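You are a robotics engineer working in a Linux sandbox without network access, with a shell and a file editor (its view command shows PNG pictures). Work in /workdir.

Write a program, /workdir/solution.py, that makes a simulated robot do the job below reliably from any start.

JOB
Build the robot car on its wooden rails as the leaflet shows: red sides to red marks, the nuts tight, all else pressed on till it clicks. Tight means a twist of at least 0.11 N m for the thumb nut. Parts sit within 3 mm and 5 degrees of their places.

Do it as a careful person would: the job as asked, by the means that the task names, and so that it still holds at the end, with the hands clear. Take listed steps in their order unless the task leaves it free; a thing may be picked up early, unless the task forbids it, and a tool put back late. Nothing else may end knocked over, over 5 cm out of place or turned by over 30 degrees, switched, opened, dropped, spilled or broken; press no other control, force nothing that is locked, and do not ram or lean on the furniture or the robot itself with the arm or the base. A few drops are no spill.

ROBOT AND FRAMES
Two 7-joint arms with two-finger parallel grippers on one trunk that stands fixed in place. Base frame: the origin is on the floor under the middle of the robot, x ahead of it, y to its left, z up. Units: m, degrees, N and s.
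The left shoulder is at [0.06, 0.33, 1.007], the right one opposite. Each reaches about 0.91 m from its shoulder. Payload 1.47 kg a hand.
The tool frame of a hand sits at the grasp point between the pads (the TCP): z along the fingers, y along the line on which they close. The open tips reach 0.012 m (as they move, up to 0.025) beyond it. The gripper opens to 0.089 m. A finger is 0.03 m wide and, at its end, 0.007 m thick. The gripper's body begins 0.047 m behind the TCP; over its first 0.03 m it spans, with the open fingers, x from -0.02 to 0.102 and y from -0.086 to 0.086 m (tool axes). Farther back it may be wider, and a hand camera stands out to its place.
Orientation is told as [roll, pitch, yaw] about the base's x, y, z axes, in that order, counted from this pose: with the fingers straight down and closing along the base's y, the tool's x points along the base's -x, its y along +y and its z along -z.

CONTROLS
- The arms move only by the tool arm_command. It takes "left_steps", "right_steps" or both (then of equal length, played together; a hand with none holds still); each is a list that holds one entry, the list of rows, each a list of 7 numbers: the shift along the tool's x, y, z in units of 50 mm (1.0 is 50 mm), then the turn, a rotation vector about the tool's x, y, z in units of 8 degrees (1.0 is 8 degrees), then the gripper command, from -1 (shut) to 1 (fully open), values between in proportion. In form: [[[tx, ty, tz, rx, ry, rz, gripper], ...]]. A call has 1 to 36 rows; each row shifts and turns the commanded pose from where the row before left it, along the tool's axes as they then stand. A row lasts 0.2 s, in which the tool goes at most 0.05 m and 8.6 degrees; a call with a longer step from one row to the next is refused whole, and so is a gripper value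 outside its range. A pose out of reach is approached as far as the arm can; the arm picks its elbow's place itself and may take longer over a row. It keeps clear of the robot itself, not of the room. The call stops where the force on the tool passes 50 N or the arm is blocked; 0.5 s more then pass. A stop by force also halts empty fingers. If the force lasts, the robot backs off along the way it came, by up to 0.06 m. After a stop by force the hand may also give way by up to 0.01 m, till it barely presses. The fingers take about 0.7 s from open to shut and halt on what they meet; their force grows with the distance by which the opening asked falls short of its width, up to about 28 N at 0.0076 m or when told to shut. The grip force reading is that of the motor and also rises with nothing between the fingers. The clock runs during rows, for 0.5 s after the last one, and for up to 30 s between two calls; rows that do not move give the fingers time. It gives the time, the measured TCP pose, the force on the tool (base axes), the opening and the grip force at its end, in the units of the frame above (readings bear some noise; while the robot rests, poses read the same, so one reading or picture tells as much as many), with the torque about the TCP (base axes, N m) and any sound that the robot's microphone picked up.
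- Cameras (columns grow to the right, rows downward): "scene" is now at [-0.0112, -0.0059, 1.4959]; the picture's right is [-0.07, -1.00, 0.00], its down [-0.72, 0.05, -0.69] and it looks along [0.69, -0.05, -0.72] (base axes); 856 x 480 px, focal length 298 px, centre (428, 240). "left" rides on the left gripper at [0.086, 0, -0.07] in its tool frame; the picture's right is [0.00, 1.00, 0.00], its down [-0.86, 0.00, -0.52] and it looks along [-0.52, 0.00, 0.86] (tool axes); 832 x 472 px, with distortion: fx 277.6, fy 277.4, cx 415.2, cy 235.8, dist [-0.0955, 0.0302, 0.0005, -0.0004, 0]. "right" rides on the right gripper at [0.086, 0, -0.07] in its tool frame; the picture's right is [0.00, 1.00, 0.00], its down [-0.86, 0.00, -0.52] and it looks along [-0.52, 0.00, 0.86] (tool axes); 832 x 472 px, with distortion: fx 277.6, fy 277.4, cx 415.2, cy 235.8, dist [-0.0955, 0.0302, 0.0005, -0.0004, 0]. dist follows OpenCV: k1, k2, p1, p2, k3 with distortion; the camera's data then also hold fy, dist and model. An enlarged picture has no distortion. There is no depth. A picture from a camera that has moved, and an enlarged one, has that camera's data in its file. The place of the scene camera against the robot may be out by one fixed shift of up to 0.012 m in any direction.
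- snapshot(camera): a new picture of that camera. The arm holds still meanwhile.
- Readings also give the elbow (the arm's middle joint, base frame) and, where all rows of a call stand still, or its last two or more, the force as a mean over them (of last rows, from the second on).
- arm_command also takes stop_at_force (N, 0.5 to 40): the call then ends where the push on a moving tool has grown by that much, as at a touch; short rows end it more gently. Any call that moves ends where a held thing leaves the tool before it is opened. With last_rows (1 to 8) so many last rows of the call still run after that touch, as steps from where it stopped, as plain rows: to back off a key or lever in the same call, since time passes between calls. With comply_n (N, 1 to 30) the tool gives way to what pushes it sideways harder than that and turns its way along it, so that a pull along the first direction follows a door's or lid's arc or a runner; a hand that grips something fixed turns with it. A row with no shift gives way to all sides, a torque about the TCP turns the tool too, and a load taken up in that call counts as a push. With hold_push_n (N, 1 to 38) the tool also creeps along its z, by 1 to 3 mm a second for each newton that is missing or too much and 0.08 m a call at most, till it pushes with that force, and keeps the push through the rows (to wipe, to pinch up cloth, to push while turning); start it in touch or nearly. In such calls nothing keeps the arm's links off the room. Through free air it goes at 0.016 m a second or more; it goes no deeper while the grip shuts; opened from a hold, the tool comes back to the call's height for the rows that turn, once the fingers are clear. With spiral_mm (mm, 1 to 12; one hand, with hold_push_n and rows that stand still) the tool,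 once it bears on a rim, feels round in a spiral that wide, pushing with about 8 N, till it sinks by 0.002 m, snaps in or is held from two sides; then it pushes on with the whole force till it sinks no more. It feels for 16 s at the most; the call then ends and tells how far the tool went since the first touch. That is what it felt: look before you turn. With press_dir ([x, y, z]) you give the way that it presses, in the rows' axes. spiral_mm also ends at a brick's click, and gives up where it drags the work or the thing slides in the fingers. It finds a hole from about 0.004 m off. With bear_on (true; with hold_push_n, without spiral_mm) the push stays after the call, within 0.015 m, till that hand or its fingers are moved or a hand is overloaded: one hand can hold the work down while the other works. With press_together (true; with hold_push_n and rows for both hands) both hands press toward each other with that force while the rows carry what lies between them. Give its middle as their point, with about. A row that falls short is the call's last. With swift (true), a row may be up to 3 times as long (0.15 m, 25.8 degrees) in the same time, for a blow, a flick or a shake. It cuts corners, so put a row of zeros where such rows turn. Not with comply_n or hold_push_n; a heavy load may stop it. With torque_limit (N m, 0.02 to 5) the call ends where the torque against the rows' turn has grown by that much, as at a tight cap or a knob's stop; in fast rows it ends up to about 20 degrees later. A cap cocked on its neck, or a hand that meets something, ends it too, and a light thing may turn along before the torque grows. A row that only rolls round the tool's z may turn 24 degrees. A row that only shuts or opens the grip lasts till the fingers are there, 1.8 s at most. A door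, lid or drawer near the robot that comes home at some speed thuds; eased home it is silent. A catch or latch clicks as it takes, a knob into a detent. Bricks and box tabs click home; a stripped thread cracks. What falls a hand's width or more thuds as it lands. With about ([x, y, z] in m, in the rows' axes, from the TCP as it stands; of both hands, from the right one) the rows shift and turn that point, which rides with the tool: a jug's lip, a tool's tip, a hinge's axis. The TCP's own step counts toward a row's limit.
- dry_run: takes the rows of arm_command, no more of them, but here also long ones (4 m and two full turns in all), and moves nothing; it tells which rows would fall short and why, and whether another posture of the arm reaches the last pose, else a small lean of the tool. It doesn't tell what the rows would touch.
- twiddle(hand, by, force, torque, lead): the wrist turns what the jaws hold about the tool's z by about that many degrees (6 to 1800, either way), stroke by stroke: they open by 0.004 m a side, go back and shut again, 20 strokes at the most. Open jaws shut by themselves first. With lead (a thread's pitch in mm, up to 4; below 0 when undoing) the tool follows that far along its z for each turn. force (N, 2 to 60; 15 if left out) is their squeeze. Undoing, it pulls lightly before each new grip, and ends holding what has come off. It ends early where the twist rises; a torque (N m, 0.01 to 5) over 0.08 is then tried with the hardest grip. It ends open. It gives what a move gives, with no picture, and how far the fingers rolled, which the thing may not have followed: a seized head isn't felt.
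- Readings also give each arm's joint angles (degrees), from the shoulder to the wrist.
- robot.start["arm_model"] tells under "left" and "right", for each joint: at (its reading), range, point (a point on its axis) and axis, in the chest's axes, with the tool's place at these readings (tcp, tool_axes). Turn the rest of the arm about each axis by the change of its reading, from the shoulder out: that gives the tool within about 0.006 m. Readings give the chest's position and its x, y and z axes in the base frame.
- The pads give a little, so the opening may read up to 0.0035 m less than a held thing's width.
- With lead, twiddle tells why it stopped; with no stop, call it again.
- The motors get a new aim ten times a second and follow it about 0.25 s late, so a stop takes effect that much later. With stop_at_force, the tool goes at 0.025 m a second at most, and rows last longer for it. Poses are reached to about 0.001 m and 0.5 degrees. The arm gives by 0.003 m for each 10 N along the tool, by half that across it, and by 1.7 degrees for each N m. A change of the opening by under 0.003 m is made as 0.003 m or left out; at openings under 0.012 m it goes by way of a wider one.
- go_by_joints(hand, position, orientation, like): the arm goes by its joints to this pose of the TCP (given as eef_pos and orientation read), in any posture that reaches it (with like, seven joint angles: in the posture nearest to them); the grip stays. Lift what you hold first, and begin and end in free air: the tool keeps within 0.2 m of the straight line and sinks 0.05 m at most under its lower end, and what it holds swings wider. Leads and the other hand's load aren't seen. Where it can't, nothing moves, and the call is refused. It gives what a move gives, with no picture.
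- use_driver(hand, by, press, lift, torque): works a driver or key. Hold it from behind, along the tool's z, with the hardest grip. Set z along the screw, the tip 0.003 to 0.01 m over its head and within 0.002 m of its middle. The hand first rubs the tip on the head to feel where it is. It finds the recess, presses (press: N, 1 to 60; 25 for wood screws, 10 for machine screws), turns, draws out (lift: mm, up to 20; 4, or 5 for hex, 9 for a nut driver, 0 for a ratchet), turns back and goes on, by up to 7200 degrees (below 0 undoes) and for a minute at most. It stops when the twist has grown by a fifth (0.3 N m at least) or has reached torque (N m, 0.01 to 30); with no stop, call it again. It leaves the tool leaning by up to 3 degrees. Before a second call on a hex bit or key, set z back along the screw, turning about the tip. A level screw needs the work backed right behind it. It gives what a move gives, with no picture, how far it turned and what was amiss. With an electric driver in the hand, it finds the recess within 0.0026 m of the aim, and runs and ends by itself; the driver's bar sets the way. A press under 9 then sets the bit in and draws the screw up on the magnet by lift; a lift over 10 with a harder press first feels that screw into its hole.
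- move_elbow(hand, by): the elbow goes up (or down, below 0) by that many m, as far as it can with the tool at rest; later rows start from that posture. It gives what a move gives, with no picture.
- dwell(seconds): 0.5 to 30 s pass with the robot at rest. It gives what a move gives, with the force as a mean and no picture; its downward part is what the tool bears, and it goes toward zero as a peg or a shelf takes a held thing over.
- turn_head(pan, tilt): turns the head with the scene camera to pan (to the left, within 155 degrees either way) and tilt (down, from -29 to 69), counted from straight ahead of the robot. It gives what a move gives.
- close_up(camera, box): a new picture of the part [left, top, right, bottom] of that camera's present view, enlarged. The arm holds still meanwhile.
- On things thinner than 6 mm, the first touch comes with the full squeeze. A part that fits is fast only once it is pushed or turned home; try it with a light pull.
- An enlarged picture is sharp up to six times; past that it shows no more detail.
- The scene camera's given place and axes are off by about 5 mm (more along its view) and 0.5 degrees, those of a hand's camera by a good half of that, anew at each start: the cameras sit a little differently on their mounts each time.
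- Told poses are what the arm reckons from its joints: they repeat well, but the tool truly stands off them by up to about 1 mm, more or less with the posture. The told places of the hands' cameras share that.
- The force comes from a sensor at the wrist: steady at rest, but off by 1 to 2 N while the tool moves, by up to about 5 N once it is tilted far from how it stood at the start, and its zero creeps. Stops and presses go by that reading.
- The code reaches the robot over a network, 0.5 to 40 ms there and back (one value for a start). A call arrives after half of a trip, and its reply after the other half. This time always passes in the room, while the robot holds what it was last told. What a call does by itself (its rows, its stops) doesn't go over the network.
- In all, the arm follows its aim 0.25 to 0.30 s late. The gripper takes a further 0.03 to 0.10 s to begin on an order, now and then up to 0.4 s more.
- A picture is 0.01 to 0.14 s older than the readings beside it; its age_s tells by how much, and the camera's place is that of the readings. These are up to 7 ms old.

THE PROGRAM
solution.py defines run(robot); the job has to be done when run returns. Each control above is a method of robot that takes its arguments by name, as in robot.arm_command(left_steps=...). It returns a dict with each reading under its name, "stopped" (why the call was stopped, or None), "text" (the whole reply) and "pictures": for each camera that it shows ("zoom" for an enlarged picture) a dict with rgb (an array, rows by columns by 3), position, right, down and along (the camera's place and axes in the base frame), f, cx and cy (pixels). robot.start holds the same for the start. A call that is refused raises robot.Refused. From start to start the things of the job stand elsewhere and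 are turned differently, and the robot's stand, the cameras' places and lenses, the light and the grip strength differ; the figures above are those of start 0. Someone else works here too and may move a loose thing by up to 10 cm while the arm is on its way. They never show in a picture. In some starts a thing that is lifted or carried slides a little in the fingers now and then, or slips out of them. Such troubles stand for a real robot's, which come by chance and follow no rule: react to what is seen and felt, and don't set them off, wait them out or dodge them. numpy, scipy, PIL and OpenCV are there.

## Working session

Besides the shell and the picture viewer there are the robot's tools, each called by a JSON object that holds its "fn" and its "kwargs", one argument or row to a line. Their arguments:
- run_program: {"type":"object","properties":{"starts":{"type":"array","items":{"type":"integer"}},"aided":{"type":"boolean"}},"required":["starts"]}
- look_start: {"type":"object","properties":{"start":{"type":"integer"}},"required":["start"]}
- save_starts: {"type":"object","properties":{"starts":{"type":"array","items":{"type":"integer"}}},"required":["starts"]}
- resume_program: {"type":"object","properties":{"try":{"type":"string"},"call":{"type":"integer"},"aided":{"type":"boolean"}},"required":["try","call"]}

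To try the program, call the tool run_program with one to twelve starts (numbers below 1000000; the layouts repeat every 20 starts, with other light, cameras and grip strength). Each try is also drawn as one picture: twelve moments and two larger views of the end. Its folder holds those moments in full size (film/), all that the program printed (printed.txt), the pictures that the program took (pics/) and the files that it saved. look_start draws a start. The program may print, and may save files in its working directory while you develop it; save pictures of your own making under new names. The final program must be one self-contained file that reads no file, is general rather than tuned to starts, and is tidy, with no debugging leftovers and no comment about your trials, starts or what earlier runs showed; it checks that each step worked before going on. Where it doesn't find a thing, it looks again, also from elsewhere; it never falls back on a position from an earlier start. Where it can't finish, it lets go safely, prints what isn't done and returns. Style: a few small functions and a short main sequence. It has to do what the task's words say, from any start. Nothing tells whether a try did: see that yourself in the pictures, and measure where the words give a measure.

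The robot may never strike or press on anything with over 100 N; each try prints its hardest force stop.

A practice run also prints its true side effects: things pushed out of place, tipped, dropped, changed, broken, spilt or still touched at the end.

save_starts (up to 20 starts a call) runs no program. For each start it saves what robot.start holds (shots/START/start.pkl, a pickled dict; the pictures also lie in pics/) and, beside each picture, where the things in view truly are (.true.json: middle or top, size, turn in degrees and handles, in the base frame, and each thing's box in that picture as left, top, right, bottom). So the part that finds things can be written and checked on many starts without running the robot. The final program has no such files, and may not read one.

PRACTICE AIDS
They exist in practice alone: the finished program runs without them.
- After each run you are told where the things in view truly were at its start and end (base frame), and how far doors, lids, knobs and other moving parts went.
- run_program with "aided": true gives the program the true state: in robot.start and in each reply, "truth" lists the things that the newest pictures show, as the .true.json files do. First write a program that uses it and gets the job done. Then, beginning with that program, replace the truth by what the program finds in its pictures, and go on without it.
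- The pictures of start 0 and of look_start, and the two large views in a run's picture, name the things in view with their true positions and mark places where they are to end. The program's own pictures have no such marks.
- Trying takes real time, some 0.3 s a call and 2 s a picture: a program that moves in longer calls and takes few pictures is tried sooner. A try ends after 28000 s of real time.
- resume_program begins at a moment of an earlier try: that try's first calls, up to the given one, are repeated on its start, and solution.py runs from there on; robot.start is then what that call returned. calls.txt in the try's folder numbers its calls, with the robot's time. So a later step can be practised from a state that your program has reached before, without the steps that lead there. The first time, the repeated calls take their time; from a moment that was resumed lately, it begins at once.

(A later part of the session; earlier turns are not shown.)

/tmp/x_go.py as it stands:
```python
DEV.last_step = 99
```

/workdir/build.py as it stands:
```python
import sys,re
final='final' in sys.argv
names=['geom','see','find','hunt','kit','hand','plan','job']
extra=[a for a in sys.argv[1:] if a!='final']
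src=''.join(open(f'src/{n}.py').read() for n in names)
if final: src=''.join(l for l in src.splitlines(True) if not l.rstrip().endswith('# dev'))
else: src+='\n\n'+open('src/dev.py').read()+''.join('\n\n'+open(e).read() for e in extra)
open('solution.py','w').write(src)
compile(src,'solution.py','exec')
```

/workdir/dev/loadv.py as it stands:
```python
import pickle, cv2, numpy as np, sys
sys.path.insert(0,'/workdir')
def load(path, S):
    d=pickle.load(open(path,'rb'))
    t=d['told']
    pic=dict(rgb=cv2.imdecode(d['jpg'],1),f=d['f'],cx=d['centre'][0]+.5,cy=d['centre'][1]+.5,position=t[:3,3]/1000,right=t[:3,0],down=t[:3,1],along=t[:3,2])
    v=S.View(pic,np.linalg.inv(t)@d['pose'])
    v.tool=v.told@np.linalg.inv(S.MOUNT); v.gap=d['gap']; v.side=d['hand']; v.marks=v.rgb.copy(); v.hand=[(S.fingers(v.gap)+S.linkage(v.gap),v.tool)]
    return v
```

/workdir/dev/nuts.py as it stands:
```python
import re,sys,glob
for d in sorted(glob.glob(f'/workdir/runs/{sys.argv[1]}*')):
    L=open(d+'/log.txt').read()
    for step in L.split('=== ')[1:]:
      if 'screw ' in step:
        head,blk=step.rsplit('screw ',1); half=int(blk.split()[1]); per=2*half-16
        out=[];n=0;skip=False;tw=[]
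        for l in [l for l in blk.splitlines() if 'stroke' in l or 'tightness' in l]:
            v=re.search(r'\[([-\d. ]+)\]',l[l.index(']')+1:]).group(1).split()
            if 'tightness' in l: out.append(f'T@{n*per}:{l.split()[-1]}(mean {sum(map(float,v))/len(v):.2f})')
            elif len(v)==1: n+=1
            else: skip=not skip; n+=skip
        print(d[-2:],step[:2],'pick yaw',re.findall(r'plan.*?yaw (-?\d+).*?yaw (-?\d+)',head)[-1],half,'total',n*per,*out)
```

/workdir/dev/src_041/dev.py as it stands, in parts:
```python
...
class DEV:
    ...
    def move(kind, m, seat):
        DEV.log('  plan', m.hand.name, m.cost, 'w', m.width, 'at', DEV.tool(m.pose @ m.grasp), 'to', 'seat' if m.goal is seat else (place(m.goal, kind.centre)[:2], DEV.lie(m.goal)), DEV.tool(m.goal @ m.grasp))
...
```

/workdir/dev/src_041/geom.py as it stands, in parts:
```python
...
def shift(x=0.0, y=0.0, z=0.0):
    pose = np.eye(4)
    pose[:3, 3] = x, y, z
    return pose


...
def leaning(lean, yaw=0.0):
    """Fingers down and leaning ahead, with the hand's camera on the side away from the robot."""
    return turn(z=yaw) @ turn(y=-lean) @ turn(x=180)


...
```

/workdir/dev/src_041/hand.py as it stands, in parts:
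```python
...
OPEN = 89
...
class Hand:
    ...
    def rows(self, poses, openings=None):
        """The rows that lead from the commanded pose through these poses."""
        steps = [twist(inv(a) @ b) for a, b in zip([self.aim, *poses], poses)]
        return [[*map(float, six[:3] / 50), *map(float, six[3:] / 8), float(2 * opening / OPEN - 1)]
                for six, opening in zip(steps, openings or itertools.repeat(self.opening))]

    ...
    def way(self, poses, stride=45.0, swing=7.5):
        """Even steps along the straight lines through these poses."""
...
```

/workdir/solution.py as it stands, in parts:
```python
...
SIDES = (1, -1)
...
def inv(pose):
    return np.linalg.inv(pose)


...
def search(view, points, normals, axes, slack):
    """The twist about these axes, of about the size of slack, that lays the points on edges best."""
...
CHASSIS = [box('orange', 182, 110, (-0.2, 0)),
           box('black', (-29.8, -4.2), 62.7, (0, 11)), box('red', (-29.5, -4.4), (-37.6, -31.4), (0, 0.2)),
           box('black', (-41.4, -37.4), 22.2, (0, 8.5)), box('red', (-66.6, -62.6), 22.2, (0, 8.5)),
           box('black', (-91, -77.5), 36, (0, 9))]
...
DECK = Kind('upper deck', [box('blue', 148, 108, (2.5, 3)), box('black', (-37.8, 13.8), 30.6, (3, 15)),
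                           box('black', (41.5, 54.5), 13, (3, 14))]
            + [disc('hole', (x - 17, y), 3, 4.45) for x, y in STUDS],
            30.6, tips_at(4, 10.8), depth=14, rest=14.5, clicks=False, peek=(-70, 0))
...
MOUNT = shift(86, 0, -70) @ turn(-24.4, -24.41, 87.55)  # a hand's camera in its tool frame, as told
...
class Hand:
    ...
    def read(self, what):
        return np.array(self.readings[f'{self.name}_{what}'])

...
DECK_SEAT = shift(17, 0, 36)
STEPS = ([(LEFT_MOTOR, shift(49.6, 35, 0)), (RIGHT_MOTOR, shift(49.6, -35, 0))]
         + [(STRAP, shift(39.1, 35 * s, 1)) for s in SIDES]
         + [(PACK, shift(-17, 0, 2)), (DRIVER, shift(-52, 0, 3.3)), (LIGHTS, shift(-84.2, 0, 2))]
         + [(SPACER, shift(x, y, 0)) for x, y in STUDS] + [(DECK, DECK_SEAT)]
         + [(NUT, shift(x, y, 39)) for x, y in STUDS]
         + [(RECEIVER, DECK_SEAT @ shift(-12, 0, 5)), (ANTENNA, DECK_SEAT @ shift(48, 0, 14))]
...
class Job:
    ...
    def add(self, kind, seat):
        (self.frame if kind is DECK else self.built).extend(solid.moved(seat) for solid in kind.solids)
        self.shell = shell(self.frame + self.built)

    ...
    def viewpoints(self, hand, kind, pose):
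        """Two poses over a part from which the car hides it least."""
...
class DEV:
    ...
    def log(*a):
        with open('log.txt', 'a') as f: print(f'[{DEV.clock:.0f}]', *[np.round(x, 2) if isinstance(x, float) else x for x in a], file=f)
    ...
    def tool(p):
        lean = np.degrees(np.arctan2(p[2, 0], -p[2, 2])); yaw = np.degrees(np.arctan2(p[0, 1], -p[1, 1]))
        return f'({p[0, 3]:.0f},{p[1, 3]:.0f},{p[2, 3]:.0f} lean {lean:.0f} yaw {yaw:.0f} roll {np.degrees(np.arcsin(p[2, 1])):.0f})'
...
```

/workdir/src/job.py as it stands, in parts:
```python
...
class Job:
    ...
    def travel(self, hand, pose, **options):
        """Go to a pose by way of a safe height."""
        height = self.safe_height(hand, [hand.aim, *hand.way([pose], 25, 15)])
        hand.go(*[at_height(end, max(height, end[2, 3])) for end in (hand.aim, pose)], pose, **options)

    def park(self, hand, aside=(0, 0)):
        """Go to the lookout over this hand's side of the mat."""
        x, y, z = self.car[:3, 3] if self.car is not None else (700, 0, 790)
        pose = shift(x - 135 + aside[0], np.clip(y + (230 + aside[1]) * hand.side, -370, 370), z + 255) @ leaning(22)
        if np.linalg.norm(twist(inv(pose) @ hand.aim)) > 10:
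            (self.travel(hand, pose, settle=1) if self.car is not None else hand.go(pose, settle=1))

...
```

{"fn": "run_program", "kwargs": {
  "starts": [65,66,67,68,69,70,71]
}}

```text
start 65: the program ran to its end; ended at 2002 s after 1223 calls; force stops 0; side effects: none; picture: runs/042_start65/film.png
truly, at the start (base frame, m): gear motor middle [0.607, 0.085, 0.762], turned 177.0 degrees; gear motor middle [0.606, -0.195, 0.762], turned 3.0 degrees; long spacer middle [0.712, 0.08, 0.769], turned -90.0 degrees; long spacer middle [0.712, -0.19, 0.769], turned -90.0 degrees; long spacer middle [0.712, 0.13, 0.769], turned -90.0 degrees; long spacer middle [0.712, -0.24, 0.769], turned -90.0 degrees; upper deck middle [0.774, 0.235, 0.77], turned -90.0 degrees; motor strap middle [0.587, 0.15, 0.763], turned -90.0 degrees; motor strap middle [0.587, -0.26, 0.763], turned -90.0 degrees; green power pack middle [0.652, -0.27, 0.765], turned -90.0 degrees; motor driver unit middle [0.652, 0.16, 0.764], turned -90.0 degrees; headlight bar middle [0.586, -0.355, 0.764], turned -90.0 degrees; thumb nut middle [0.747, -0.32, 0.757], turned -90.0 degrees; thumb nut middle [0.747, -0.37, 0.757], turned -90.0 degrees; thumb nut middle [0.697, -0.32, 0.757], turned -90.0 degrees; thumb nut middle [0.697, -0.37, 0.757], turned -90.0 degrees
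truly, at the end (base frame, m): gear motor middle [0.752, -0.016, 0.795], turned 90.0 degrees; gear motor middle [0.752, -0.097, 0.795], turned 90.0 degrees; long spacer middle [0.668, -0.012, 0.802], turned -86.0 degrees; long spacer middle [0.667, -0.102, 0.802], turned -102.0 degrees; long spacer middle [0.795, -0.018, 0.802], turned -87.0 degrees; long spacer middle [0.795, -0.094, 0.802], turned -96.0 degrees; upper deck middle [0.731, -0.057, 0.827], turned -90.0 degrees; motor strap middle [0.754, -0.022, 0.798], turned -90.0 degrees; motor strap middle [0.754, -0.092, 0.798], turned -90.0 degrees; green power pack middle [0.698, -0.057, 0.799], turned -90.0 degrees; motor driver unit middle [0.663, -0.057, 0.799], turned -90.0 degrees; headlight bar middle [0.63, -0.057, 0.798], turned -90.0 degrees; thumb nut middle [0.796, -0.019, 0.829], turned -139.0 degrees; thumb nut middle [0.668, -0.102, 0.829], turned -136.0 degrees; thumb nut middle [0.796, -0.095, 0.829], turned -136.0 degrees; thumb nut middle [0.668, -0.012, 0.829], turned -122.0 degrees
full

start 66: the program ran to its end; ended at 493 s after 333 calls; force stops 0; side effects: none; picture: runs/042_start66/film.png
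truly, at the start (base frame, m): gear motor middle [0.607, 0.085, 0.762], turned 177.0 degrees; gear motor middle [0.606, -0.195, 0.762], turned 3.0 degrees; long spacer middle [0.712, 0.08, 0.769], turned -90.0 degrees; long spacer middle [0.712, -0.19, 0.769], turned -90.0 degrees; long spacer middle [0.712, 0.13, 0.769], turned -90.0 degrees; long spacer middle [0.712, -0.24, 0.769], turned -90.0 degrees; upper deck middle [0.774, 0.235, 0.77], turned -90.0 degrees; motor strap middle [0.587, 0.15, 0.763], turned -90.0 degrees; motor strap middle [0.587, -0.26, 0.763], turned -90.0 degrees; green power pack middle [0.652, -0.27, 0.765], turned -90.0 degrees; motor driver unit middle [0.652, 0.16, 0.764], turned -90.0 degrees; headlight bar middle [0.586, -0.355, 0.764], turned -90.0 degrees; thumb nut middle [0.747, -0.32, 0.757], turned -90.0 degrees; thumb nut middle [0.747, -0.37, 0.757], turned -90.0 degrees; thumb nut middle [0.697, -0.32, 0.757], turned -90.0 degrees; thumb nut middle [0.697, -0.37, 0.757], turned -90.0 degrees
truly, at the end (base frame, m): gear motor middle [0.755, -0.015, 0.795], turned -122.0 degrees; gear motor middle [0.756, -0.095, 0.795], turned -58.0 degrees; long spacer middle [0.672, -0.01, 0.802], turned -78.0 degrees; long spacer middle [0.672, -0.099, 0.802], turned -95.0 degrees; long spacer middle [0.8, -0.016, 0.802], turned -96.0 degrees; long spacer middle [0.801, -0.093, 0.802], turned -48.0 degrees; upper deck middle [0.774, 0.235, 0.77], turned -90.0 degrees; motor strap middle [0.758, -0.02, 0.798], turned -90.0 degrees; motor strap middle [0.758, -0.09, 0.798], turned -90.0 degrees; green power pack middle [0.702, -0.055, 0.8], turned -90.0 degrees; motor driver unit middle [0.667, -0.055, 0.799], turned -90.0 degrees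; headlight bar middle [0.635, -0.055, 0.798], turned -90.0 degrees; thumb nut middle [0.748, -0.32, 0.757], turned -90.0 degrees; thumb nut middle [0.748, -0.37, 0.757], turned -90.0 degrees; thumb nut middle [0.698, -0.32, 0.757], turned -90.0 degrees; thumb nut middle [0.698, -0.37, 0.757], turned -90.0 degrees
drop:[7,9,12,14,16]
FAILED 11 upper deck the right arm does not reach that far

start 67: the program ran to its end; ended at 2092 s after 1310 calls; force stops 0; side effects: none; picture: runs/042_start67/film.png
truly, at the start (base frame, m): gear motor middle [0.607, 0.085, 0.762], turned 177.0 degrees; gear motor middle [0.606, -0.195, 0.762], turned 3.0 degrees; long spacer middle [0.712, 0.08, 0.769], turned -90.0 degrees; long spacer middle [0.712, -0.19, 0.769], turned -90.0 degrees; long spacer middle [0.712, 0.13, 0.769], turned -90.0 degrees; long spacer middle [0.712, -0.24, 0.769], turned -90.0 degrees; upper deck middle [0.774, 0.235, 0.77], turned -90.0 degrees; motor strap middle [0.587, 0.15, 0.763], turned -90.0 degrees; motor strap middle [0.587, -0.26, 0.763], turned -90.0 degrees; green power pack middle [0.652, -0.27, 0.765], turned -90.0 degrees; motor driver unit middle [0.652, 0.16, 0.764], turned -90.0 degrees; headlight bar middle [0.586, -0.355, 0.764], turned -90.0 degrees; thumb nut middle [0.747, -0.32, 0.757], turned -90.0 degrees; thumb nut middle [0.747, -0.37, 0.757], turned -90.0 degrees; thumb nut middle [0.697, -0.32, 0.757], turned -90.0 degrees; thumb nut middle [0.697, -0.37, 0.757], turned -90.0 degrees
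truly, at the end (base frame, m): gear motor middle [0.756, -0.015, 0.795], turned 90.0 degrees; gear motor middle [0.756, -0.096, 0.795], turned 90.0 degrees; long spacer middle [0.672, -0.011, 0.802], turned -90.0 degrees; long spacer middle [0.672, -0.101, 0.802], turned -99.0 degrees; long spacer middle [0.8, -0.017, 0.802], turned -83.0 degrees; long spacer middle [0.8, -0.093, 0.802], turned -98.0 degrees; upper deck middle [0.736, -0.056, 0.827], turned -90.0 degrees; motor strap middle [0.758, -0.02, 0.798], turned -90.0 degrees; motor strap middle [0.758, -0.091, 0.798], turned -90.0 degrees; green power pack middle [0.702, -0.056, 0.799], turned -90.0 degrees; motor driver unit middle [0.667, -0.056, 0.799], turned -90.0 degrees; headlight bar middle [0.635, -0.056, 0.798], turned -90.0 degrees; thumb nut middle [0.8, -0.093, 0.829], turned -142.0 degrees; thumb nut middle [0.672, -0.101, 0.829], turned -152.0 degrees; thumb nut middle [0.8, -0.017, 0.829], turned -131.0 degrees; thumb nut middle [0.672, -0.011, 0.829], turned -136.0 degrees
full

start 68: the program ran to its end; ended at 1988 s after 1245 calls; force stops 0; side effects: none; picture: runs/042_start68/film.png
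truly, at the start (base frame, m): gear motor middle [0.607, 0.085, 0.762], turned 177.0 degrees; gear motor middle [0.606, -0.195, 0.762], turned 3.0 degrees; long spacer middle [0.712, 0.08, 0.769], turned -90.0 degrees; long spacer middle [0.712, -0.19, 0.769], turned -90.0 degrees; long spacer middle [0.712, 0.13, 0.769], turned -90.0 degrees; long spacer middle [0.712, -0.24, 0.769], turned -90.0 degrees; upper deck middle [0.774, 0.235, 0.77], turned -90.0 degrees; motor strap middle [0.587, 0.15, 0.763], turned -90.0 degrees; motor strap middle [0.587, -0.26, 0.763], turned -90.0 degrees; green power pack middle [0.652, -0.27, 0.765], turned -90.0 degrees; motor driver unit middle [0.652, 0.16, 0.764], turned -90.0 degrees; headlight bar middle [0.586, -0.355, 0.764], turned -90.0 degrees; thumb nut middle [0.747, -0.32, 0.757], turned -90.0 degrees; thumb nut middle [0.747, -0.37, 0.757], turned -90.0 degrees; thumb nut middle [0.697, -0.32, 0.757], turned -90.0 degrees; thumb nut middle [0.697, -0.37, 0.757], turned -90.0 degrees
truly, at the end (base frame, m): gear motor middle [0.753, -0.014, 0.795], turned 90.0 degrees; gear motor middle [0.753, -0.095, 0.795], turned 90.0 degrees; long spacer middle [0.669, -0.01, 0.802], turned -69.0 degrees; long spacer middle [0.669, -0.1, 0.802], turned -69.0 degrees; long spacer middle [0.797, -0.017, 0.802], turned -88.0 degrees; long spacer middle [0.797, -0.092, 0.802], turned -96.0 degrees; upper deck middle [0.733, -0.055, 0.827], turned -90.0 degrees; motor strap middle [0.755, -0.02, 0.798], turned -90.0 degrees; motor strap middle [0.756, -0.09, 0.798], turned -90.0 degrees; green power pack middle [0.699, -0.055, 0.799], turned -90.0 degrees; motor driver unit middle [0.664, -0.055, 0.799], turned -89.0 degrees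; headlight bar middle [0.632, -0.055, 0.798], turned -90.0 degrees; thumb nut middle [0.67, -0.1, 0.829], turned -150.0 degrees; thumb nut middle [0.669, -0.01, 0.829], turned -137.0 degrees; thumb nut middle [0.797, -0.017, 0.829], turned -123.0 degrees; thumb nut middle [0.798, -0.093, 0.829], turned -175.0 degrees
full

start 69: the program ran to its end; ended at 1939 s after 1206 calls; force stops 0; side effects: none; picture: runs/042_start69/film.png
truly, at the start (base frame, m): gear motor middle [0.607, 0.085, 0.762], turned 177.0 degrees; gear motor middle [0.606, -0.195, 0.762], turned 3.0 degrees; long spacer middle [0.712, 0.08, 0.769], turned -90.0 degrees; long spacer middle [0.712, -0.19, 0.769], turned -90.0 degrees; long spacer middle [0.712, 0.13, 0.769], turned -90.0 degrees; long spacer middle [0.712, -0.24, 0.769], turned -90.0 degrees; upper deck middle [0.774, 0.235, 0.77], turned -90.0 degrees; motor strap middle [0.587, 0.15, 0.763], turned -90.0 degrees; motor strap middle [0.587, -0.26, 0.763], turned -90.0 degrees; green power pack middle [0.652, -0.27, 0.765], turned -90.0 degrees; motor driver unit middle [0.652, 0.16, 0.764], turned -90.0 degrees; headlight bar middle [0.586, -0.355, 0.764], turned -90.0 degrees; thumb nut middle [0.747, -0.32, 0.757], turned -90.0 degrees; thumb nut middle [0.747, -0.37, 0.757], turned -90.0 degrees; thumb nut middle [0.697, -0.32, 0.757], turned -90.0 degrees; thumb nut middle [0.697, -0.37, 0.757], turned -90.0 degrees
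truly, at the end (base frame, m): gear motor middle [0.754, -0.015, 0.795], turned 90.0 degrees; gear motor middle [0.754, -0.096, 0.795], turned 90.0 degrees; long spacer middle [0.67, -0.011, 0.802], turned -84.0 degrees; long spacer middle [0.67, -0.101, 0.802], turned -90.0 degrees; long spacer middle [0.798, -0.018, 0.802], turned -88.0 degrees; long spacer middle [0.798, -0.093, 0.802], turned -92.0 degrees; upper deck middle [0.734, -0.056, 0.827], turned -90.0 degrees; motor strap middle [0.756, -0.021, 0.798], turned -90.0 degrees; motor strap middle [0.756, -0.091, 0.798], turned -90.0 degrees; green power pack middle [0.7, -0.056, 0.799], turned -90.0 degrees; motor driver unit middle [0.665, -0.056, 0.799], turned -90.0 degrees; headlight bar middle [0.633, -0.056, 0.798], turned -90.0 degrees; thumb nut middle [0.798, -0.018, 0.829], turned -97.0 degrees; thumb nut middle [0.67, -0.101, 0.829], turned -116.0 degrees; thumb nut middle [0.798, -0.094, 0.829], turned -95.0 degrees; thumb nut middle [0.67, -0.011, 0.829], turned -133.0 degrees
full

start 70: the program ran to its end; ended at 1959 s after 1255 calls; force stops 0; side effects: none; picture: runs/042_start70/film.png
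truly, at the start (base frame, m): gear motor middle [0.606, 0.085, 0.762], turned 177.0 degrees; gear motor middle [0.606, -0.195, 0.762], turned 3.0 degrees; long spacer middle [0.712, 0.08, 0.769], turned -90.0 degrees; long spacer middle [0.712, -0.19, 0.769], turned -90.0 degrees; long spacer middle [0.712, 0.13, 0.769], turned -90.0 degrees; long spacer middle [0.712, -0.24, 0.769], turned -90.0 degrees; upper deck middle [0.774, 0.235, 0.77], turned -90.0 degrees; motor strap middle [0.587, 0.15, 0.763], turned -90.0 degrees; motor strap middle [0.587, -0.26, 0.763], turned -90.0 degrees; green power pack middle [0.652, -0.27, 0.765], turned -90.0 degrees; motor driver unit middle [0.652, 0.16, 0.764], turned -90.0 degrees; headlight bar middle [0.586, -0.355, 0.764], turned -90.0 degrees; thumb nut middle [0.747, -0.32, 0.757], turned -90.0 degrees; thumb nut middle [0.747, -0.37, 0.757], turned -90.0 degrees; thumb nut middle [0.697, -0.32, 0.757], turned -90.0 degrees; thumb nut middle [0.697, -0.37, 0.757], turned -90.0 degrees
truly, at the end (base frame, m): gear motor middle [0.755, -0.014, 0.795], turned 90.0 degrees; gear motor middle [0.754, -0.095, 0.795], turned 90.0 degrees; long spacer middle [0.67, -0.01, 0.802], turned -91.0 degrees; long spacer middle [0.671, -0.101, 0.802], turned -90.0 degrees; long spacer middle [0.798, -0.017, 0.802], turned -91.0 degrees; long spacer middle [0.798, -0.092, 0.802], turned -79.0 degrees; upper deck middle [0.734, -0.055, 0.827], turned -90.0 degrees; motor strap middle [0.757, -0.02, 0.798], turned -90.0 degrees; motor strap middle [0.757, -0.09, 0.798], turned -90.0 degrees; green power pack middle [0.701, -0.055, 0.799], turned -90.0 degrees; motor driver unit middle [0.666, -0.055, 0.799], turned -90.0 degrees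; headlight bar middle [0.634, -0.055, 0.798], turned -89.0 degrees; thumb nut middle [0.671, -0.1, 0.829], turned -138.0 degrees; thumb nut middle [0.671, -0.01, 0.829], turned -152.0 degrees; thumb nut middle [0.799, -0.017, 0.829], turned -128.0 degrees; thumb nut middle [0.799, -0.093, 0.829], turned -138.0 degrees
full

start 71: the program ran to its end; ended at 1158 s after 717 calls; force stops 0; side effects: none; picture: runs/042_start71/film.png
truly, at the start (base frame, m): gear motor middle [0.606, 0.085, 0.762], turned 177.0 degrees; gear motor middle [0.606, -0.195, 0.762], turned 3.0 degrees; long spacer middle [0.712, 0.08, 0.769], turned -90.0 degrees; long spacer middle [0.712, -0.19, 0.769], turned -90.0 degrees; long spacer middle [0.712, 0.13, 0.769], turned -90.0 degrees; long spacer middle [0.712, -0.24, 0.769], turned -90.0 degrees; upper deck middle [0.774, 0.235, 0.77], turned -90.0 degrees; motor strap middle [0.587, 0.15, 0.763], turned -90.0 degrees; motor strap middle [0.587, -0.26, 0.763], turned -90.0 degrees; green power pack middle [0.652, -0.27, 0.765], turned -90.0 degrees; motor driver unit middle [0.652, 0.16, 0.764], turned -90.0 degrees; headlight bar middle [0.586, -0.355, 0.764], turned -90.0 degrees; thumb nut middle [0.747, -0.32, 0.757], turned -90.0 degrees; thumb nut middle [0.747, -0.37, 0.757], turned -90.0 degrees; thumb nut middle [0.697, -0.32, 0.757], turned -90.0 degrees; thumb nut middle [0.697, -0.37, 0.757], turned -90.0 degrees
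truly, at the end (base frame, m): gear motor middle [0.756, -0.014, 0.795], turned 91.0 degrees; gear motor middle [0.757, -0.095, 0.795], turned 91.0 degrees; long spacer middle [0.673, -0.01, 0.802], turned -84.0 degrees; long spacer middle [0.673, -0.1, 0.802], turned -90.0 degrees; long spacer middle [0.801, -0.017, 0.802], turned -87.0 degrees; long spacer middle [0.801, -0.093, 0.802], turned -94.0 degrees; upper deck middle [0.737, -0.055, 0.827], turned -90.0 degrees; motor strap middle [0.758, -0.02, 0.798], turned -90.0 degrees; motor strap middle [0.759, -0.09, 0.798], turned -90.0 degrees; green power pack middle [0.703, -0.055, 0.799], turned -90.0 degrees; motor driver unit middle [0.668, -0.055, 0.799], turned -90.0 degrees; headlight bar middle [0.635, -0.055, 0.798], turned -90.0 degrees; thumb nut middle [0.801, -0.093, 0.833], turned -88.0 degrees; thumb nut middle [0.673, -0.1, 0.833], turned 167.0 degrees; thumb nut middle [0.8, -0.017, 0.833], turned -7.0 degrees; thumb nut middle [0.672, -0.01, 0.833], turned -58.0 degrees
drop:[12,13,14,15]
```

```bash
cd /workdir; awk '/=== 9 /,0' runs/042_start66/log.txt | cut -c1-330 | tail -50; tail -25 runs/042_start66/calls.txt | cut -c1-200
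```

```text
[409] === 9 call 276 wall 421 cpu 79 MB 513
[412] find spacer 76 8  0.69[713.  80. 770.] 0.73[ 715. -188.  767.] 0.51[613. 234. 769.] 0.49[816. -35. 769.]
[419]  inspect 78 [0.74, 0.74, 0.66] [714.06  80.05 767.76] up +z tilt 0 x@-35 0.66
[419]   plan left 0.0 w 12.0 at (710,80,803 lean 30 yaw -5 roll 0) to seat (668,-10,836 lean 30 yaw -0 roll 0)
[424]   look 80 [0.05 0.07 0.04] 1.0
[427]   gripped 12.0 12.0 27.2 [0.  0.5 0. ] [-0.06 -0.07 -0.14]
[434] DROP spacer cut 14 hover 12 at [-47.    45.    70.97]
[434] TROUBLE spacer injected
[440] car 81 0.44 [720.8  -54.17 784.36   0.1   -0.03   0.01] 0.94
[448]   check 83 [ 0.02 -0.06 -0.71  0.08 -0.02 -0.08] 1.0 car [719.78 -54.84 783.    -0.02   0.04  -0.04] 0.97
[448]   check 84 [ 0.09 -0.07 -0.55  0.1   0.11 -0.02] 0.96 car [719.65 -54.64 782.98  -0.05   0.02  -0.05] 0.87
[448] === 10 call 301 wall 453 cpu 88 MB 525
[452] find spacer 85 10  0.70[ 715. -188.  768.] 0.48[816. -35. 770.] 0.43[ 893. -215.  769.] 0.35[ 699. -318.  769.]
[458]  inspect 87 [0.7, 0.71, 0.6] [ 714.48 -189.1   768.18] up -z tilt 0 x@155 0.65
[458]   plan right 0.0 w 12.0 at (710,-189,803 lean 30 yaw 5 roll -0) to seat (668,-100,836 lean 30 yaw -0 roll 0)
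[463]   look 89 [-0.33 -0.47  0.03] 1.0
[466]   gripped 12.0 12.0 27.1 [ 0.7 -0.3  0.7] [-0.02 -0.22  0.42]
[470]   slid 90 [-0.3   0.15  0.26 -0.    0.32 -0.04] 0.98
[470]   sight 90 car [720.12 -54.   782.53  -0.    -0.03  -0.04] 0.99 160 off [-1.21 -0.98 65.43 -0.19 -0.31  0.1 ]
[472]   slid 91 [-0.01 -0.    0.03 -0.   -0.07 -0.01] 1.0
[472]   sight 91 car [720.06 -54.23 782.51   0.    -0.06  -0.04] 0.99 142 off [ 0.69  0.62 52.62  0.36  0.2   0.07]
[477]   short [-0.13 -0.78 42.15]
[477]   short [-0.13 -0.78 42.15]
[478]     r {'stop_at_force': 6} [668.84 -99.35 871.86] F [ 0.7 -0.1  0.5] T [0.02 0.14 0.02] gap 12.0 in row 5 (right hand): the force on the tool changed by as much as  {}
[478]   short [ 0.36 -0.48 36.35]
[481]   short [ 0.42 -0.17  2.05]
[486]   check 92 [-0.12  0.28 -0.17 -0.46 -0.24 -0.01] 0.97 car [720.06 -54.02 782.89   0.02  -0.08   0.02] 0.99
[486] === 11 call 327 wall 487 cpu 93 MB 525
[490]     r {} [676.41 -74.2  890.3 ] F [0.5 0.1 0.7] T [0.   0.12 0.  ] gap 88.9  {'right hand out of reach, approached as far as the arm can': 'row 2 (row 2: the arm is stretched; short by 0.023 m and 0.0 degrees)'}
[490] FAILED 11 upper deck the right arm does not reach that far
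[493] car 94 0.4 [720.9  -54.69 784.05   0.1   -0.02   0.04] 0.93
[493] === 12 call 333 wall 500 cpu 98 MB 525
[493] === 13 call 333 wall 500 cpu 98 MB 525
[493] === 14 call 333 wall 500 cpu 98 MB 525
[493] === 15 call 333 wall 500 cpu 98 MB 525
[493] === 16 call 333 wall 500 cpu 98 MB 525
[493] === 17 call 333 wall 500 cpu 98 MB 525
[493] === 18 call 333 wall 500 cpu 98 MB 525
[493] === 19 call 333 wall 500 cpu 98 MB 525
[493] === 20 call 333 wall 500 cpu 98 MB 525
309 460.1 s dry_run
310 462.7 s arm_command
311 462.7 s close_up
312 464.9 s arm_command
313 466.1 s arm_command
314 467.5 s arm_command
315 470.3 s arm_command
316 470.3 s close_up
317 472.4 s arm_command
318 472.4 s close_up
319 473.7 s arm_command
320 476.9 s arm_command
321 478.3 s arm_command
322 480.7 s arm_command
323 482.1 s arm_command
324 482.9 s arm_command
325 484.1 s arm_command
326 486.0 s arm_command
327 486.1 s close_up
328 488.7 s arm_command
329 488.7 s close_up
330 490.1 s arm_command
331 492.9 s arm_command
332 492.9 s close_up
333 492.9 s close_up
```

```bash
cd /workdir && python3 dev/summ.py 042 | cut -c1-220; python3 dev/nuts.py 042; grep -h "tightness" runs/042_start65/log.txt | cut -c1-220
```

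```text
042_start65 full wall 2719 cpu 156 MB 540
   4 moved
042_start66 drop:[7,9,12,14,16] wall 500 cpu 98 MB 525
   7 DROP[81 38 70]
   9 DROP[-47 45 70]
   11 FAILED
042_start67 full wall 2836 cpu 164 MB 550
   3 SLIP put put
042_start68 full wall 2680 cpu 163 MB 550
   0 SLIP
   13 SLIP
042_start69 full wall 2519 cpu 148 MB 487
042_start70 full wall 2801 cpu 147 MB 490
042_start71 drop:[12,13,14,15] wall 1170 cpu 246 MB 571
   12 DROP[ 42 -78 69]
   13 DROP[ 30 -264 49]
   14 DROP[-47 45 69]
   15 DROP[ -21 -135 69]
65 12 pick yaw ('5', '0') 56 total 2688 T@2400:0.17(mean 0.11)
65 13 pick yaw ('-8', '-0') 64 total 2912 T@2576:0.2(mean 0.13)
65 14 pick yaw ('-7', '0') 64 total 2912 T@2576:0.2(mean 0.14)
65 15 pick yaw ('7', '-1') 64 total 2688 T@2352:0.19(mean 0.12)
67 12 pick yaw ('2', '0') 56 total 2592 T@2304:0.2(mean 0.12)
67 13 pick yaw ('3', '-0') 64 total 2688 T@2352:0.21(mean 0.13)
67 14 pick yaw ('-5', '0') 64 total 2688 T@560:0.03(mean 0.01) T@2352:0.2(mean 0.11)
67 15 pick yaw ('3', '-1') 64 total 2688 T@2352:0.19(mean 0.12)
68 12 pick yaw ('3', '0') 56 total 2688 T@2400:0.18(mean 0.11)
68 13 pick yaw ('4', '-0') 64 total 2688 T@2352:0.17(mean 0.10)
68 14 pick yaw ('-6', '-0') 64 total 2688 T@2352:0.16(mean 0.10)
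68 15 pick yaw ('3', '-1') 64 total 2688 T@2352:0.16(mean 0.11)
69 12 pick yaw ('-35', '0') 56 total 2592 T@2304:0.17(mean 0.11)
69 13 pick yaw ('-12', '0') 48 total 2480 T@2240:0.16(mean 0.10)
69 14 pick yaw ('3', '-0') 64 total 2688 T@2352:0.17(mean 0.10)
69 15 pick yaw ('-7', '-1') 64 total 2688 T@2352:0.18(mean 0.10)
70 12 pick yaw ('3', '0') 56 total 2688 T@1344:0.05(mean 0.00) T@2400:0.2(mean 0.11)
70 13 pick yaw ('3', '-0') 64 total 2800 T@2464:0.16(mean 0.09)
70 14 pick yaw ('2', '-1') 64 total 2800 T@2464:0.19(mean 0.10)
70 15 pick yaw ('-7', '-1') 64 total 2688 T@2352:0.18(mean 0.11)
[809]   tightness [0.1  0.08 0.1  0.08 0.06 0.09 0.16 0.12 0.13 0.19 0.17 0.17 0.12 0.12 0.08 0.06 0.12 0.12 0.18 0.15 0.1  0.09 0.07 0.03] 0.17
[1125]   tightness [0.13 0.16 0.19 0.2  0.15 0.16 0.11 0.06 0.14 0.15 0.15 0.2  0.12 0.1  0.09 0.04 0.14 0.16 0.19 0.16 0.1  0.04 0.05 0.08 0.11 0.22 0.2  0.14] 0.2
[1451]   tightness [0.13 0.12 0.14 0.13 0.11 0.08 0.08 0.15 0.16 0.23 0.13 0.13 0.1  0.07 0.06 0.13 0.16 0.17 0.13 0.14 0.16 0.11 0.1  0.17 0.2  0.21 0.14 0.14] 0.2
[1759]   tightness [-0.01  0.14  0.14  0.21  0.15  0.18  0.19  0.    0.06  0.12  0.07  0.16  0.15  0.08  0.08  0.08  0.04  0.1   0.17  0.21  0.15  0.13  0.1   0.03  0.07  0.11  0.17  0.17] 0.19
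```

```bash
cd /workdir && cat dev/t_graph.py | head -12; cat > /tmp/t1.py <<'E'
import sys,types; sys.path.insert(0,'/workdir/dev'); sys.path.insert(0,'/workdir')
import solution as S
from solution import *
from t_graph import hands
from loadv import load
st=pickle.load(open('/workdir/runs/042_start66/state11.pkl','rb'))
job=Job.__new__(Job); job.car=np.array(st['car']); job.mat=st['mat']; job.frame=list(CHASSIS); job.built=[]
for k,s in STEPS[:11]: job.add(k,s)
for h in hands:
    h.gap=89; h.opening=89; h.part=None
    for s in job.viewpoints(h,DECK,job.car@DECK_SEAT): print(h.side,DEV.tool(s))
for s in SIDES: print(DEV.tool(np.array(st['hands'][s]['aim'])))
v=load('/workdir/runs/042_start66/v093.pkl',S); print(DEV.tool(v.told@inv(MOUNT)), pickle.load(open('/workdir/runs/042_start66/v093.pkl','rb'))['hand'])
E
python3 /tmp/t1.py
```

```text
import sys,os,time; os.environ['OMP_NUM_THREADS']=os.environ['OPENBLAS_NUM_THREADS']='1'; sys.path.insert(0,'/workdir')
from solution import *
from multiprocessing import Pool
class H:
    def __init__(s,side): s.side=side; s.name='left' if side>0 else 'right'; s.shoulder=np.array([60,330*side,1007])
hands=[H(1),H(-1)]; car=shift(716.5,-55,784); mat=751
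ground=np.array([(x,y,756) for x in range(480,880,4) for y in range(-500,390,4) if not (545<x<850 and -410<y<300)],float)
def one(a):
    k,li,yaw=a; kind,seat=STEPS[k]; side=-1 if seat[1,3]<=0 else 1
    pts=place(car,shell(CHASSIS+[s.moved(st) for kk,st in STEPS[:k] for s in kk.solids]))
    pose=shift(700,-55+side*150,0)@turn(z=yaw)@kind.lies[li]@shift(*-kind.centre); pose=lifted(pose,mat-kind.lowest(pose))
    out=f'{kind.name:13s} {DEV.lie(pose):22s}'; t=time.time()
1 (667,-14,879 lean 26 yaw -0 roll 0)
1 (707,-94,879 lean 26 yaw -0 roll 0)
-1 (667,-94,879 lean 26 yaw -0 roll 0)
-1 (707,-14,879 lean 26 yaw -0 roll 0)
(584,176,1037 lean 22 yaw -0 roll 0)
(669,-99,885 lean 30 yaw 0 roll 0)
(667,-94,891 lean 26 yaw -0 roll -0) right
```

```bash
cd /workdir && cat > /tmp/t2.py <<'E'
import sys,types,glob,re; sys.path.insert(0,'/workdir/dev'); sys.path.insert(0,'/workdir')
import solution as S
from solution import *
for d in sorted(glob.glob('/workdir/runs/04[12]_*')+glob.glob('/workdir/runs/036_*')):
    L=open(d+'/log.txt').read()
    m=re.search(r'=== 11 .*\n.*?check (\d+)',L)
    if not m: print(d[-11:],'-'); continue
    n=int(m.group(1)); out=[]
    for k in n,n+1:
        p=pickle.load(open(f'{d}/v{k:03d}.pkl','rb')); out+= [p['hand'],DEV.tool(p['told']@inv(MOUNT))]
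    print(d[-11:],*out)
E
python3 /tmp/t2.py; ls runs/042_start66 | grep -v '^v\|^state'; ls runs/042_start66/pics | tail -3; cat runs/042_start66/pics/$(ls runs/042_start66/pics | grep json | tail -1) | head -c 900; grep -h "out of reach" runs/03[2-9]*/log.txt runs/04*/log.txt | cut -c1-260
```

```text
036_start51 right (666,-95,891 lean 26 yaw -0 roll -0) right (706,-15,890 lean 26 yaw -0 roll -0)
036_start52 right (668,-96,880 lean 26 yaw -0 roll 0) right (707,-15,880 lean 26 yaw -0 roll -0)
036_start53 right (665,-95,879 lean 26 yaw -0 roll 0) right (705,-15,879 lean 26 yaw 0 roll -0)
036_start54 right (666,-96,890 lean 26 yaw -0 roll 0) right (706,-16,890 lean 26 yaw -0 roll 0)
036_start55 left (666,-14,891 lean 26 yaw 0 roll -0) left (705,-94,891 lean 26 yaw 0 roll -0)
036_start56 left (665,-16,875 lean 26 yaw 0 roll -0) left (705,-96,878 lean 26 yaw 0 roll -0)
036_start57 right (666,-95,890 lean 26 yaw 0 roll 0) right (706,-14,890 lean 26 yaw 0 roll 0)
041_start58 right (665,-95,891 lean 26 yaw 0 roll 0) right (705,-15,891 lean 26 yaw -0 roll -0)
041_start59 left (664,-15,878 lean 26 yaw 0 roll -0) left (705,-96,879 lean 26 yaw -0 roll 0)
041_start60 right (666,-94,892 lean 26 yaw 0 roll -0) right (706,-14,891 lean 26 yaw 0 roll 0)
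041_start61 right (666,-95,891 lean 26 yaw -0 roll -0) right (706,-15,891 lean 26 yaw 0 roll 0)
041_start62 right (667,-95,892 lean 26 yaw 0 roll -0) right (707,-14,891 lean 26 yaw 0 roll -0)
041_start63 left (667,-14,890 lean 26 yaw 0 roll 0) left (706,-94,891 lean 26 yaw -0 roll -0)
041_start64 right (666,-97,889 lean 26 yaw 0 roll -0) right (707,-17,890 lean 26 yaw 0 roll -0)
042_start65 left (667,-15,890 lean 26 yaw -0 roll -0) left (707,-95,891 lean 26 yaw -0 roll -0)
042_start66 -
042_start67 left (666,-15,891 lean 26 yaw 0 roll 0) left (706,-95,892 lean 26 yaw 0 roll 0)
042_start68 left (667,-12,892 lean 26 yaw 0 roll -0) left (706,-92,892 lean 26 yaw 0 roll -0)
042_start69 left (666,-15,891 lean 26 yaw 0 roll -0) left (706,-94,890 lean 26 yaw 0 roll -0)
042_start70 left (665,-13,890 lean 26 yaw 0 roll 0) left (705,-94,891 lean 26 yaw -0 roll -0)
042_start71 right (666,-94,891 lean 26 yaw -0 roll 0) right (705,-15,891 lean 26 yaw 0 roll 0)
calls.txt
film
film.png
log.txt
pics
printed.txt
solution.py
374_zoom.png
375_zoom.json
375_zoom.png
{"position": [0.6389, -0.2847, 1.1346], "right": [0.0003, -1.0, -0.0021], "down": [-0.9868, -0.0006, 0.1615], "along": [-0.1615, 0.002, -0.9868], "f": 409.0, "cx": 485.6, "cy": 377.4, "age_s": 0.029}[975]     r {} [ 671.72 -100.66  850.2 ] F [0.9 0.3 0.6] T [-0.06  0.1  -0.02] gap 25.6  {'right hand out of reach, approached as far as the arm can': 'row 6 (row 6: joint 7 at its end (1 is at the shoulder); short by 0.0 m and 3.0 degrees)'}
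[1422]     l {} [710.29 -12.04 881.54] F [0.  0.5 0.3] T [-0.09  0.03 -0.04] gap 0.0  {'left hand out of reach, approached as far as the arm can': 'row 13 (row 13: the arm would meet the other arm; short by 0.01 m and 3.0 degrees)'}
[1416]     r {} [666.04  -7.78 890.46] F [ 0.9  0.2 -2.9] T [-0.15 -0.15 -0.06] gap 25.5  {'right hand out of reach, approached as far as the arm can': 'row 5 (row 5: the arm would meet the other arm; short by 0.012 m and 0.0 degrees)'}
[1600]     r {} [ 827.44 -107.    913.21] F [-0.3 -1.1  0.2] T [ 0.15 -0.01  0.03] gap 88.8  {'right hand out of reach, approached as far as the arm can': 'row 3 (row 3: joint 1 at its end (1 is at the shoulder); short by 0.007 m and 0.0 degrees)'}
[1613]     r {} [ 826.39 -102.8   912.13] F [ 0.  -0.8  0.5] T [0.12 0.06 0.01] gap 88.8  {'right hand out of reach, approached as far as the arm can': 'row 3 (row 3: joint 1 at its end (1 is at the shoulder); short by 0.004 m and 0.0 degrees)'}
[1618]     r {} [ 826.55 -103.15  911.65] F [-0.2 -1.3  0.3] T [0.17 0.01 0.02] gap 88.8  {'right hand out of reach, approached as far as the arm can': 'row 3 (row 3: joint 1 at its end (1 is at the shoulder); short by 0.005 m and 0.0 degrees)'}
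[1794]     r {} [666.26  -8.74 882.75] F [-1.8  0.  -0.4] T [ 0.01 -0.25  0.09] gap 26.0  {'right hand out of reach, approached as far as the arm can': 'row 4 (row 4: the arm would meet the other arm; short by 0.009 m and 0.0 degrees)'}
[490]     r {} [676.41 -74.2  890.3 ] F [0.5 0.1 0.7] T [0.   0.12 0.  ] gap 88.9  {'right hand out of reach, approached as far as the arm can': 'row 2 (row 2: the arm is stretched; short by 0.023 m and 0.0 degrees)'}
```

```bash
cd /workdir && cat dev/go.py; cat > dev/x_post.py <<'E'
def hook(job):
    hand = job.hands[1]
    def say(t): DEV.log(t, DEV.tool(hand.pose), hand.read('joint angles'), hand.read('elbow') * 1000)
    def to(x, y, z=891):
        pose = shift(x, y, z) @ leaning(26)
        DEV.log('dry', hand.robot.dry_run(right_steps=[hand.rows(hand.way([pose]))])['text'][:500])
        r = hand.move(pose, settle=2); say('at')
    say('start')
    hand.opening = OPEN
    job.travel(hand, shift(667.3, -94.2, 879) @ leaning(26), settle=2); say('stand1')
    to(667.3, -94.2); to(707, -14); to(707, -14); to(667, -94); to(707, -14)
    job.park(hand); say('park')
    job.travel(hand, shift(667.3, -94.2, 891) @ leaning(26), settle=2); say('stand1')
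    to(707, -14); to(790, -14, 870)
    DEV.log(hand.model)
DEV.hook = hook
E
python3 dev/go.py 11 042_start66 11 dev/x_post.py
```

```text
# usage: go.py LAST [rundir FIRST] [extra.py ...]  -> builds solution.py for a (resumed) dev run
import sys,pickle,subprocess
a=[x for x in sys.argv[1:] if not x.endswith('.py')]; extra=[x for x in sys.argv[1:] if x.endswith('.py')]
s=f'DEV.last_step = {a[0]}\n'
if len(a)>1:
    st=pickle.load(open(f'runs/{a[1]}/state{a[2]}.pkl','rb'))
    s+=f'from numpy import array\nDEV.first = {int(a[2].rstrip("abcdefgh"))}\nDEV.state = {st!r}\n'
    print('resume',a[1],'call',st['call'])
open('/tmp/x_go.py','w').write(s)
subprocess.run(['python3','build.py','/tmp/x_go.py',*extra])
resume 042_start66 call 327
```

{"fn": "resume_program", "kwargs": {
  "try": "042_start66",
  "call": 327
}}

```text
start 66: the program ran to its end; ended at 501 s after 17 calls; force stops 0; side effects: none; picture: runs/043_start66/film.png
truly, at the start (base frame, m): gear motor middle [0.607, 0.085, 0.762], turned 177.0 degrees; gear motor middle [0.606, -0.195, 0.762], turned 3.0 degrees; long spacer middle [0.712, 0.08, 0.769], turned -90.0 degrees; long spacer middle [0.712, -0.19, 0.769], turned -90.0 degrees; long spacer middle [0.712, 0.13, 0.769], turned -90.0 degrees; long spacer middle [0.712, -0.24, 0.769], turned -90.0 degrees; upper deck middle [0.774, 0.235, 0.77], turned -90.0 degrees; motor strap middle [0.587, 0.15, 0.763], turned -90.0 degrees; motor strap middle [0.587, -0.26, 0.763], turned -90.0 degrees; green power pack middle [0.652, -0.27, 0.765], turned -90.0 degrees; motor driver unit middle [0.652, 0.16, 0.764], turned -90.0 degrees; headlight bar middle [0.586, -0.355, 0.764], turned -90.0 degrees; thumb nut middle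 [0.747, -0.32, 0.757], turned -90.0 degrees; thumb nut middle [0.747, -0.37, 0.757], turned -90.0 degrees; thumb nut middle [0.697, -0.32, 0.757], turned -90.0 degrees; thumb nut middle [0.697, -0.37, 0.757], turned -90.0 degrees
truly, at the end (base frame, m): gear motor middle [0.755, -0.015, 0.795], turned -122.0 degrees; gear motor middle [0.756, -0.095, 0.795], turned -58.0 degrees; long spacer middle [0.672, -0.01, 0.802], turned -78.0 degrees; long spacer middle [0.672, -0.099, 0.802], turned -95.0 degrees; long spacer middle [0.8, -0.016, 0.802], turned -96.0 degrees; long spacer middle [0.801, -0.093, 0.802], turned -48.0 degrees; upper deck middle [0.774, 0.235, 0.77], turned -90.0 degrees; motor strap middle [0.758, -0.02, 0.798], turned -90.0 degrees; motor strap middle [0.758, -0.09, 0.798], turned -90.0 degrees; green power pack middle [0.702, -0.055, 0.8], turned -90.0 degrees; motor driver unit middle [0.667, -0.055, 0.799], turned -90.0 degrees; headlight bar middle [0.635, -0.055, 0.798], turned -90.0 degrees; thumb nut middle [0.748, -0.32, 0.757], turned -90.0 degrees; thumb nut middle [0.748, -0.37, 0.757], turned -90.0 degrees; thumb nut middle [0.698, -0.32, 0.757], turned -90.0 degrees; thumb nut middle [0.698, -0.37, 0.757], turned -90.0 degrees
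```

```bash
cd /workdir; cut -c1-900 runs/043_start66/log.txt
```

```text
[0] start (669,-99,885 lean 30 yaw 0 roll 0) [   9.6   52.9   39.3   62.7  122.9  -55.1 -123.5] [ 308.9 -254.  1151. ]
[488] stand1 (668,-95,879 lean 26 yaw 0 roll 0) [  11.    58.5   41.6   53.   124.4  -60.9 -129.1] [ 319.1 -243.8 1127. ]
[488] dry every row is in reach
[490] at (667,-95,891 lean 26 yaw 0 roll 0) [  11.2   58.3   42.3   51.2  124.6  -62.5 -130.3] [ 318.  -243.1 1128. ]
[490] dry right hand would fall short: row 1, 2 (row 1: the arm is stretched; short by 0.024 m and 0.0 degrees; another posture of the arm reaches the last pose)
[491]     r {} [676.06 -75.44 889.83] F [0.4 0.  0.8] T [0.   0.12 0.02] gap 88.9  {'right hand out of reach, approached as far as the arm can': 'row 1 (row 1: the arm is stretched; short by 0.024 m and 0.0 degrees)'}
[491] at (676,-75,890 lean 26 yaw -0 roll -0) [  20.9   70.7   44.6   23.8  122.   -71.2 -139.9] [ 317.1 -192.9 1069.1]
[491] dry right hand would fall short: row 1, 2 (row 1: the arm is stretched; short by 0.033 m and 0.0 degrees; another posture of the arm reaches the last pose)
[492]     r {} [675.86 -73.94 890.33] F [0.4 0.2 0.6] T [-0.02  0.11 -0.01] gap 88.9  {'right hand out of reach, approached as far as the arm can': 'row 1 (row 1: the arm is stretched; short by 0.033 m and 0.0 degrees)'}
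[492] at (676,-74,890 lean 26 yaw -0 roll -0) [  20.2   69.7   44.9   26.2  121.6  -70.6 -138.6] [ 316.9 -195.9 1074.1]
[492] dry every row is in reach
[493] at (667,-94,891 lean 26 yaw 0 roll -0) [  14.1   56.8   34.2   50.1  132.7  -60.3 -133.5] [ 313.9 -235.9 1131. ]
[493] dry right hand would fall short: row 1, 2 (row 1: the arm is stretched; short by 0.024 m and 0.0 degrees; another posture of the arm reaches the last pose)
[494]     r {} [675.46 -74.54 889.83] F [0.6 0.  0.6] T [0.   0.13 0.02] gap 88.9  {'right hand out of reach, approached as far as the arm can': 'row 1 (row 1: the arm is stretched; short by 0.024 m and 0.0 degrees)'}
[494] at (675,-75,890 lean 26 yaw 0 roll -0) [  19.3   70.4   49.8   26.5  117.1  -71.6 -138.2] [ 317.9 -197.  1074.1]
[497] park (585,-284,1038 lean 22 yaw -0 roll -0) [ -31.6   31.2   62.5   78.5  141.3  -67.2 -148.4] [ 231.1 -381.  1245. ]
[499] stand1 (667,-94,891 lean 26 yaw -0 roll -0) [   9.3   60.1   48.7   51.3  118.6  -64.8 -128.4] [ 320.9 -246.9 1123. ]
[499] dry right hand would fall short: row 1, 2 (row 1: the arm is stretched; short by 0.024 m and 0.0 degrees; another posture of the arm reaches the last pose)
[500]     r {} [676.46 -75.94 891.13] F [ 0.6 -0.9  0.1] T [0.09 0.09 0.06] gap 88.9  {'right hand out of reach, approached as far as the arm can': 'row 1 (row 1: the arm is stretched; short by 0.024 m and 0.0 degrees)'}
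[500] at (676,-76,891 lean 26 yaw -0 roll -0) [  17.5   71.1   57.8   28.3  109.2  -73.2 -136.6] [ 319.9 -201.1 1075.9]
[500] dry right hand would fall short: row 1, 2, 3 (row 1: the arm is stretched; short by 0.043 m and 0.0 degrees; another posture of the arm reaches the last pose)
[501]     r {} [676.16 -75.04 891.13] F [0.9 0.  0.5] T [0.01 0.15 0.02] gap 88.9  {'right hand out of reach, approached as far as the arm can': 'row 1 (row 1: the arm is stretched; short by 0.043 m and 0.0 degrees)'}
[501] at (676,-75,891 lean 26 yaw -0 roll -0) [  17.9   71.3   58.    27.6  108.9  -73.3 -136.8] [ 318.9 -200.1 1074.2]
[501] {'at': [76.9, -36.91, -43.81, 122.13, -24.64, 86.59, -139.02], 'range': [[-175.0, 175.0], [-116.0, 118.0], [-175.0, 175.0], [-3.0, 181.0], [-175.0, 175.0], [-95.0, 178.0], [-175.0, 175.0]], 'point': [[0.06, -0.33, 0.0], [0.06, -0.33, 0.0], [0.0201, -0.5014, 0.2343], [0.0624, -0.4801, 0.257], [0.3449, -0.2778, 0.3074], [0.3449, -0.2778, 0.3074], [0.4024, -0.2279, 0.2105]], 'axis': [[0.0, 0.0, 1.0], [-0.974, 0.2267, 0.0], [-0.1361, -0.5849, 0.7996], [-0.5774, 0.7027, 0.4157], [0.7541, 0.6541, -0.0583], [-0.6553, 0.7554, -0.0004], [0.0011, 0.0004, -1.0]], 'slides': [False, False, False, False, False, False, False], 'tcp': [0.4026, -0.2279, 0.0607], 'tool_axes': [[-1.0, 0.0007, -0.0011], [0.0007, 1.0, 0.0004], [0.0011, 0.0004, -1.0]]}
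```

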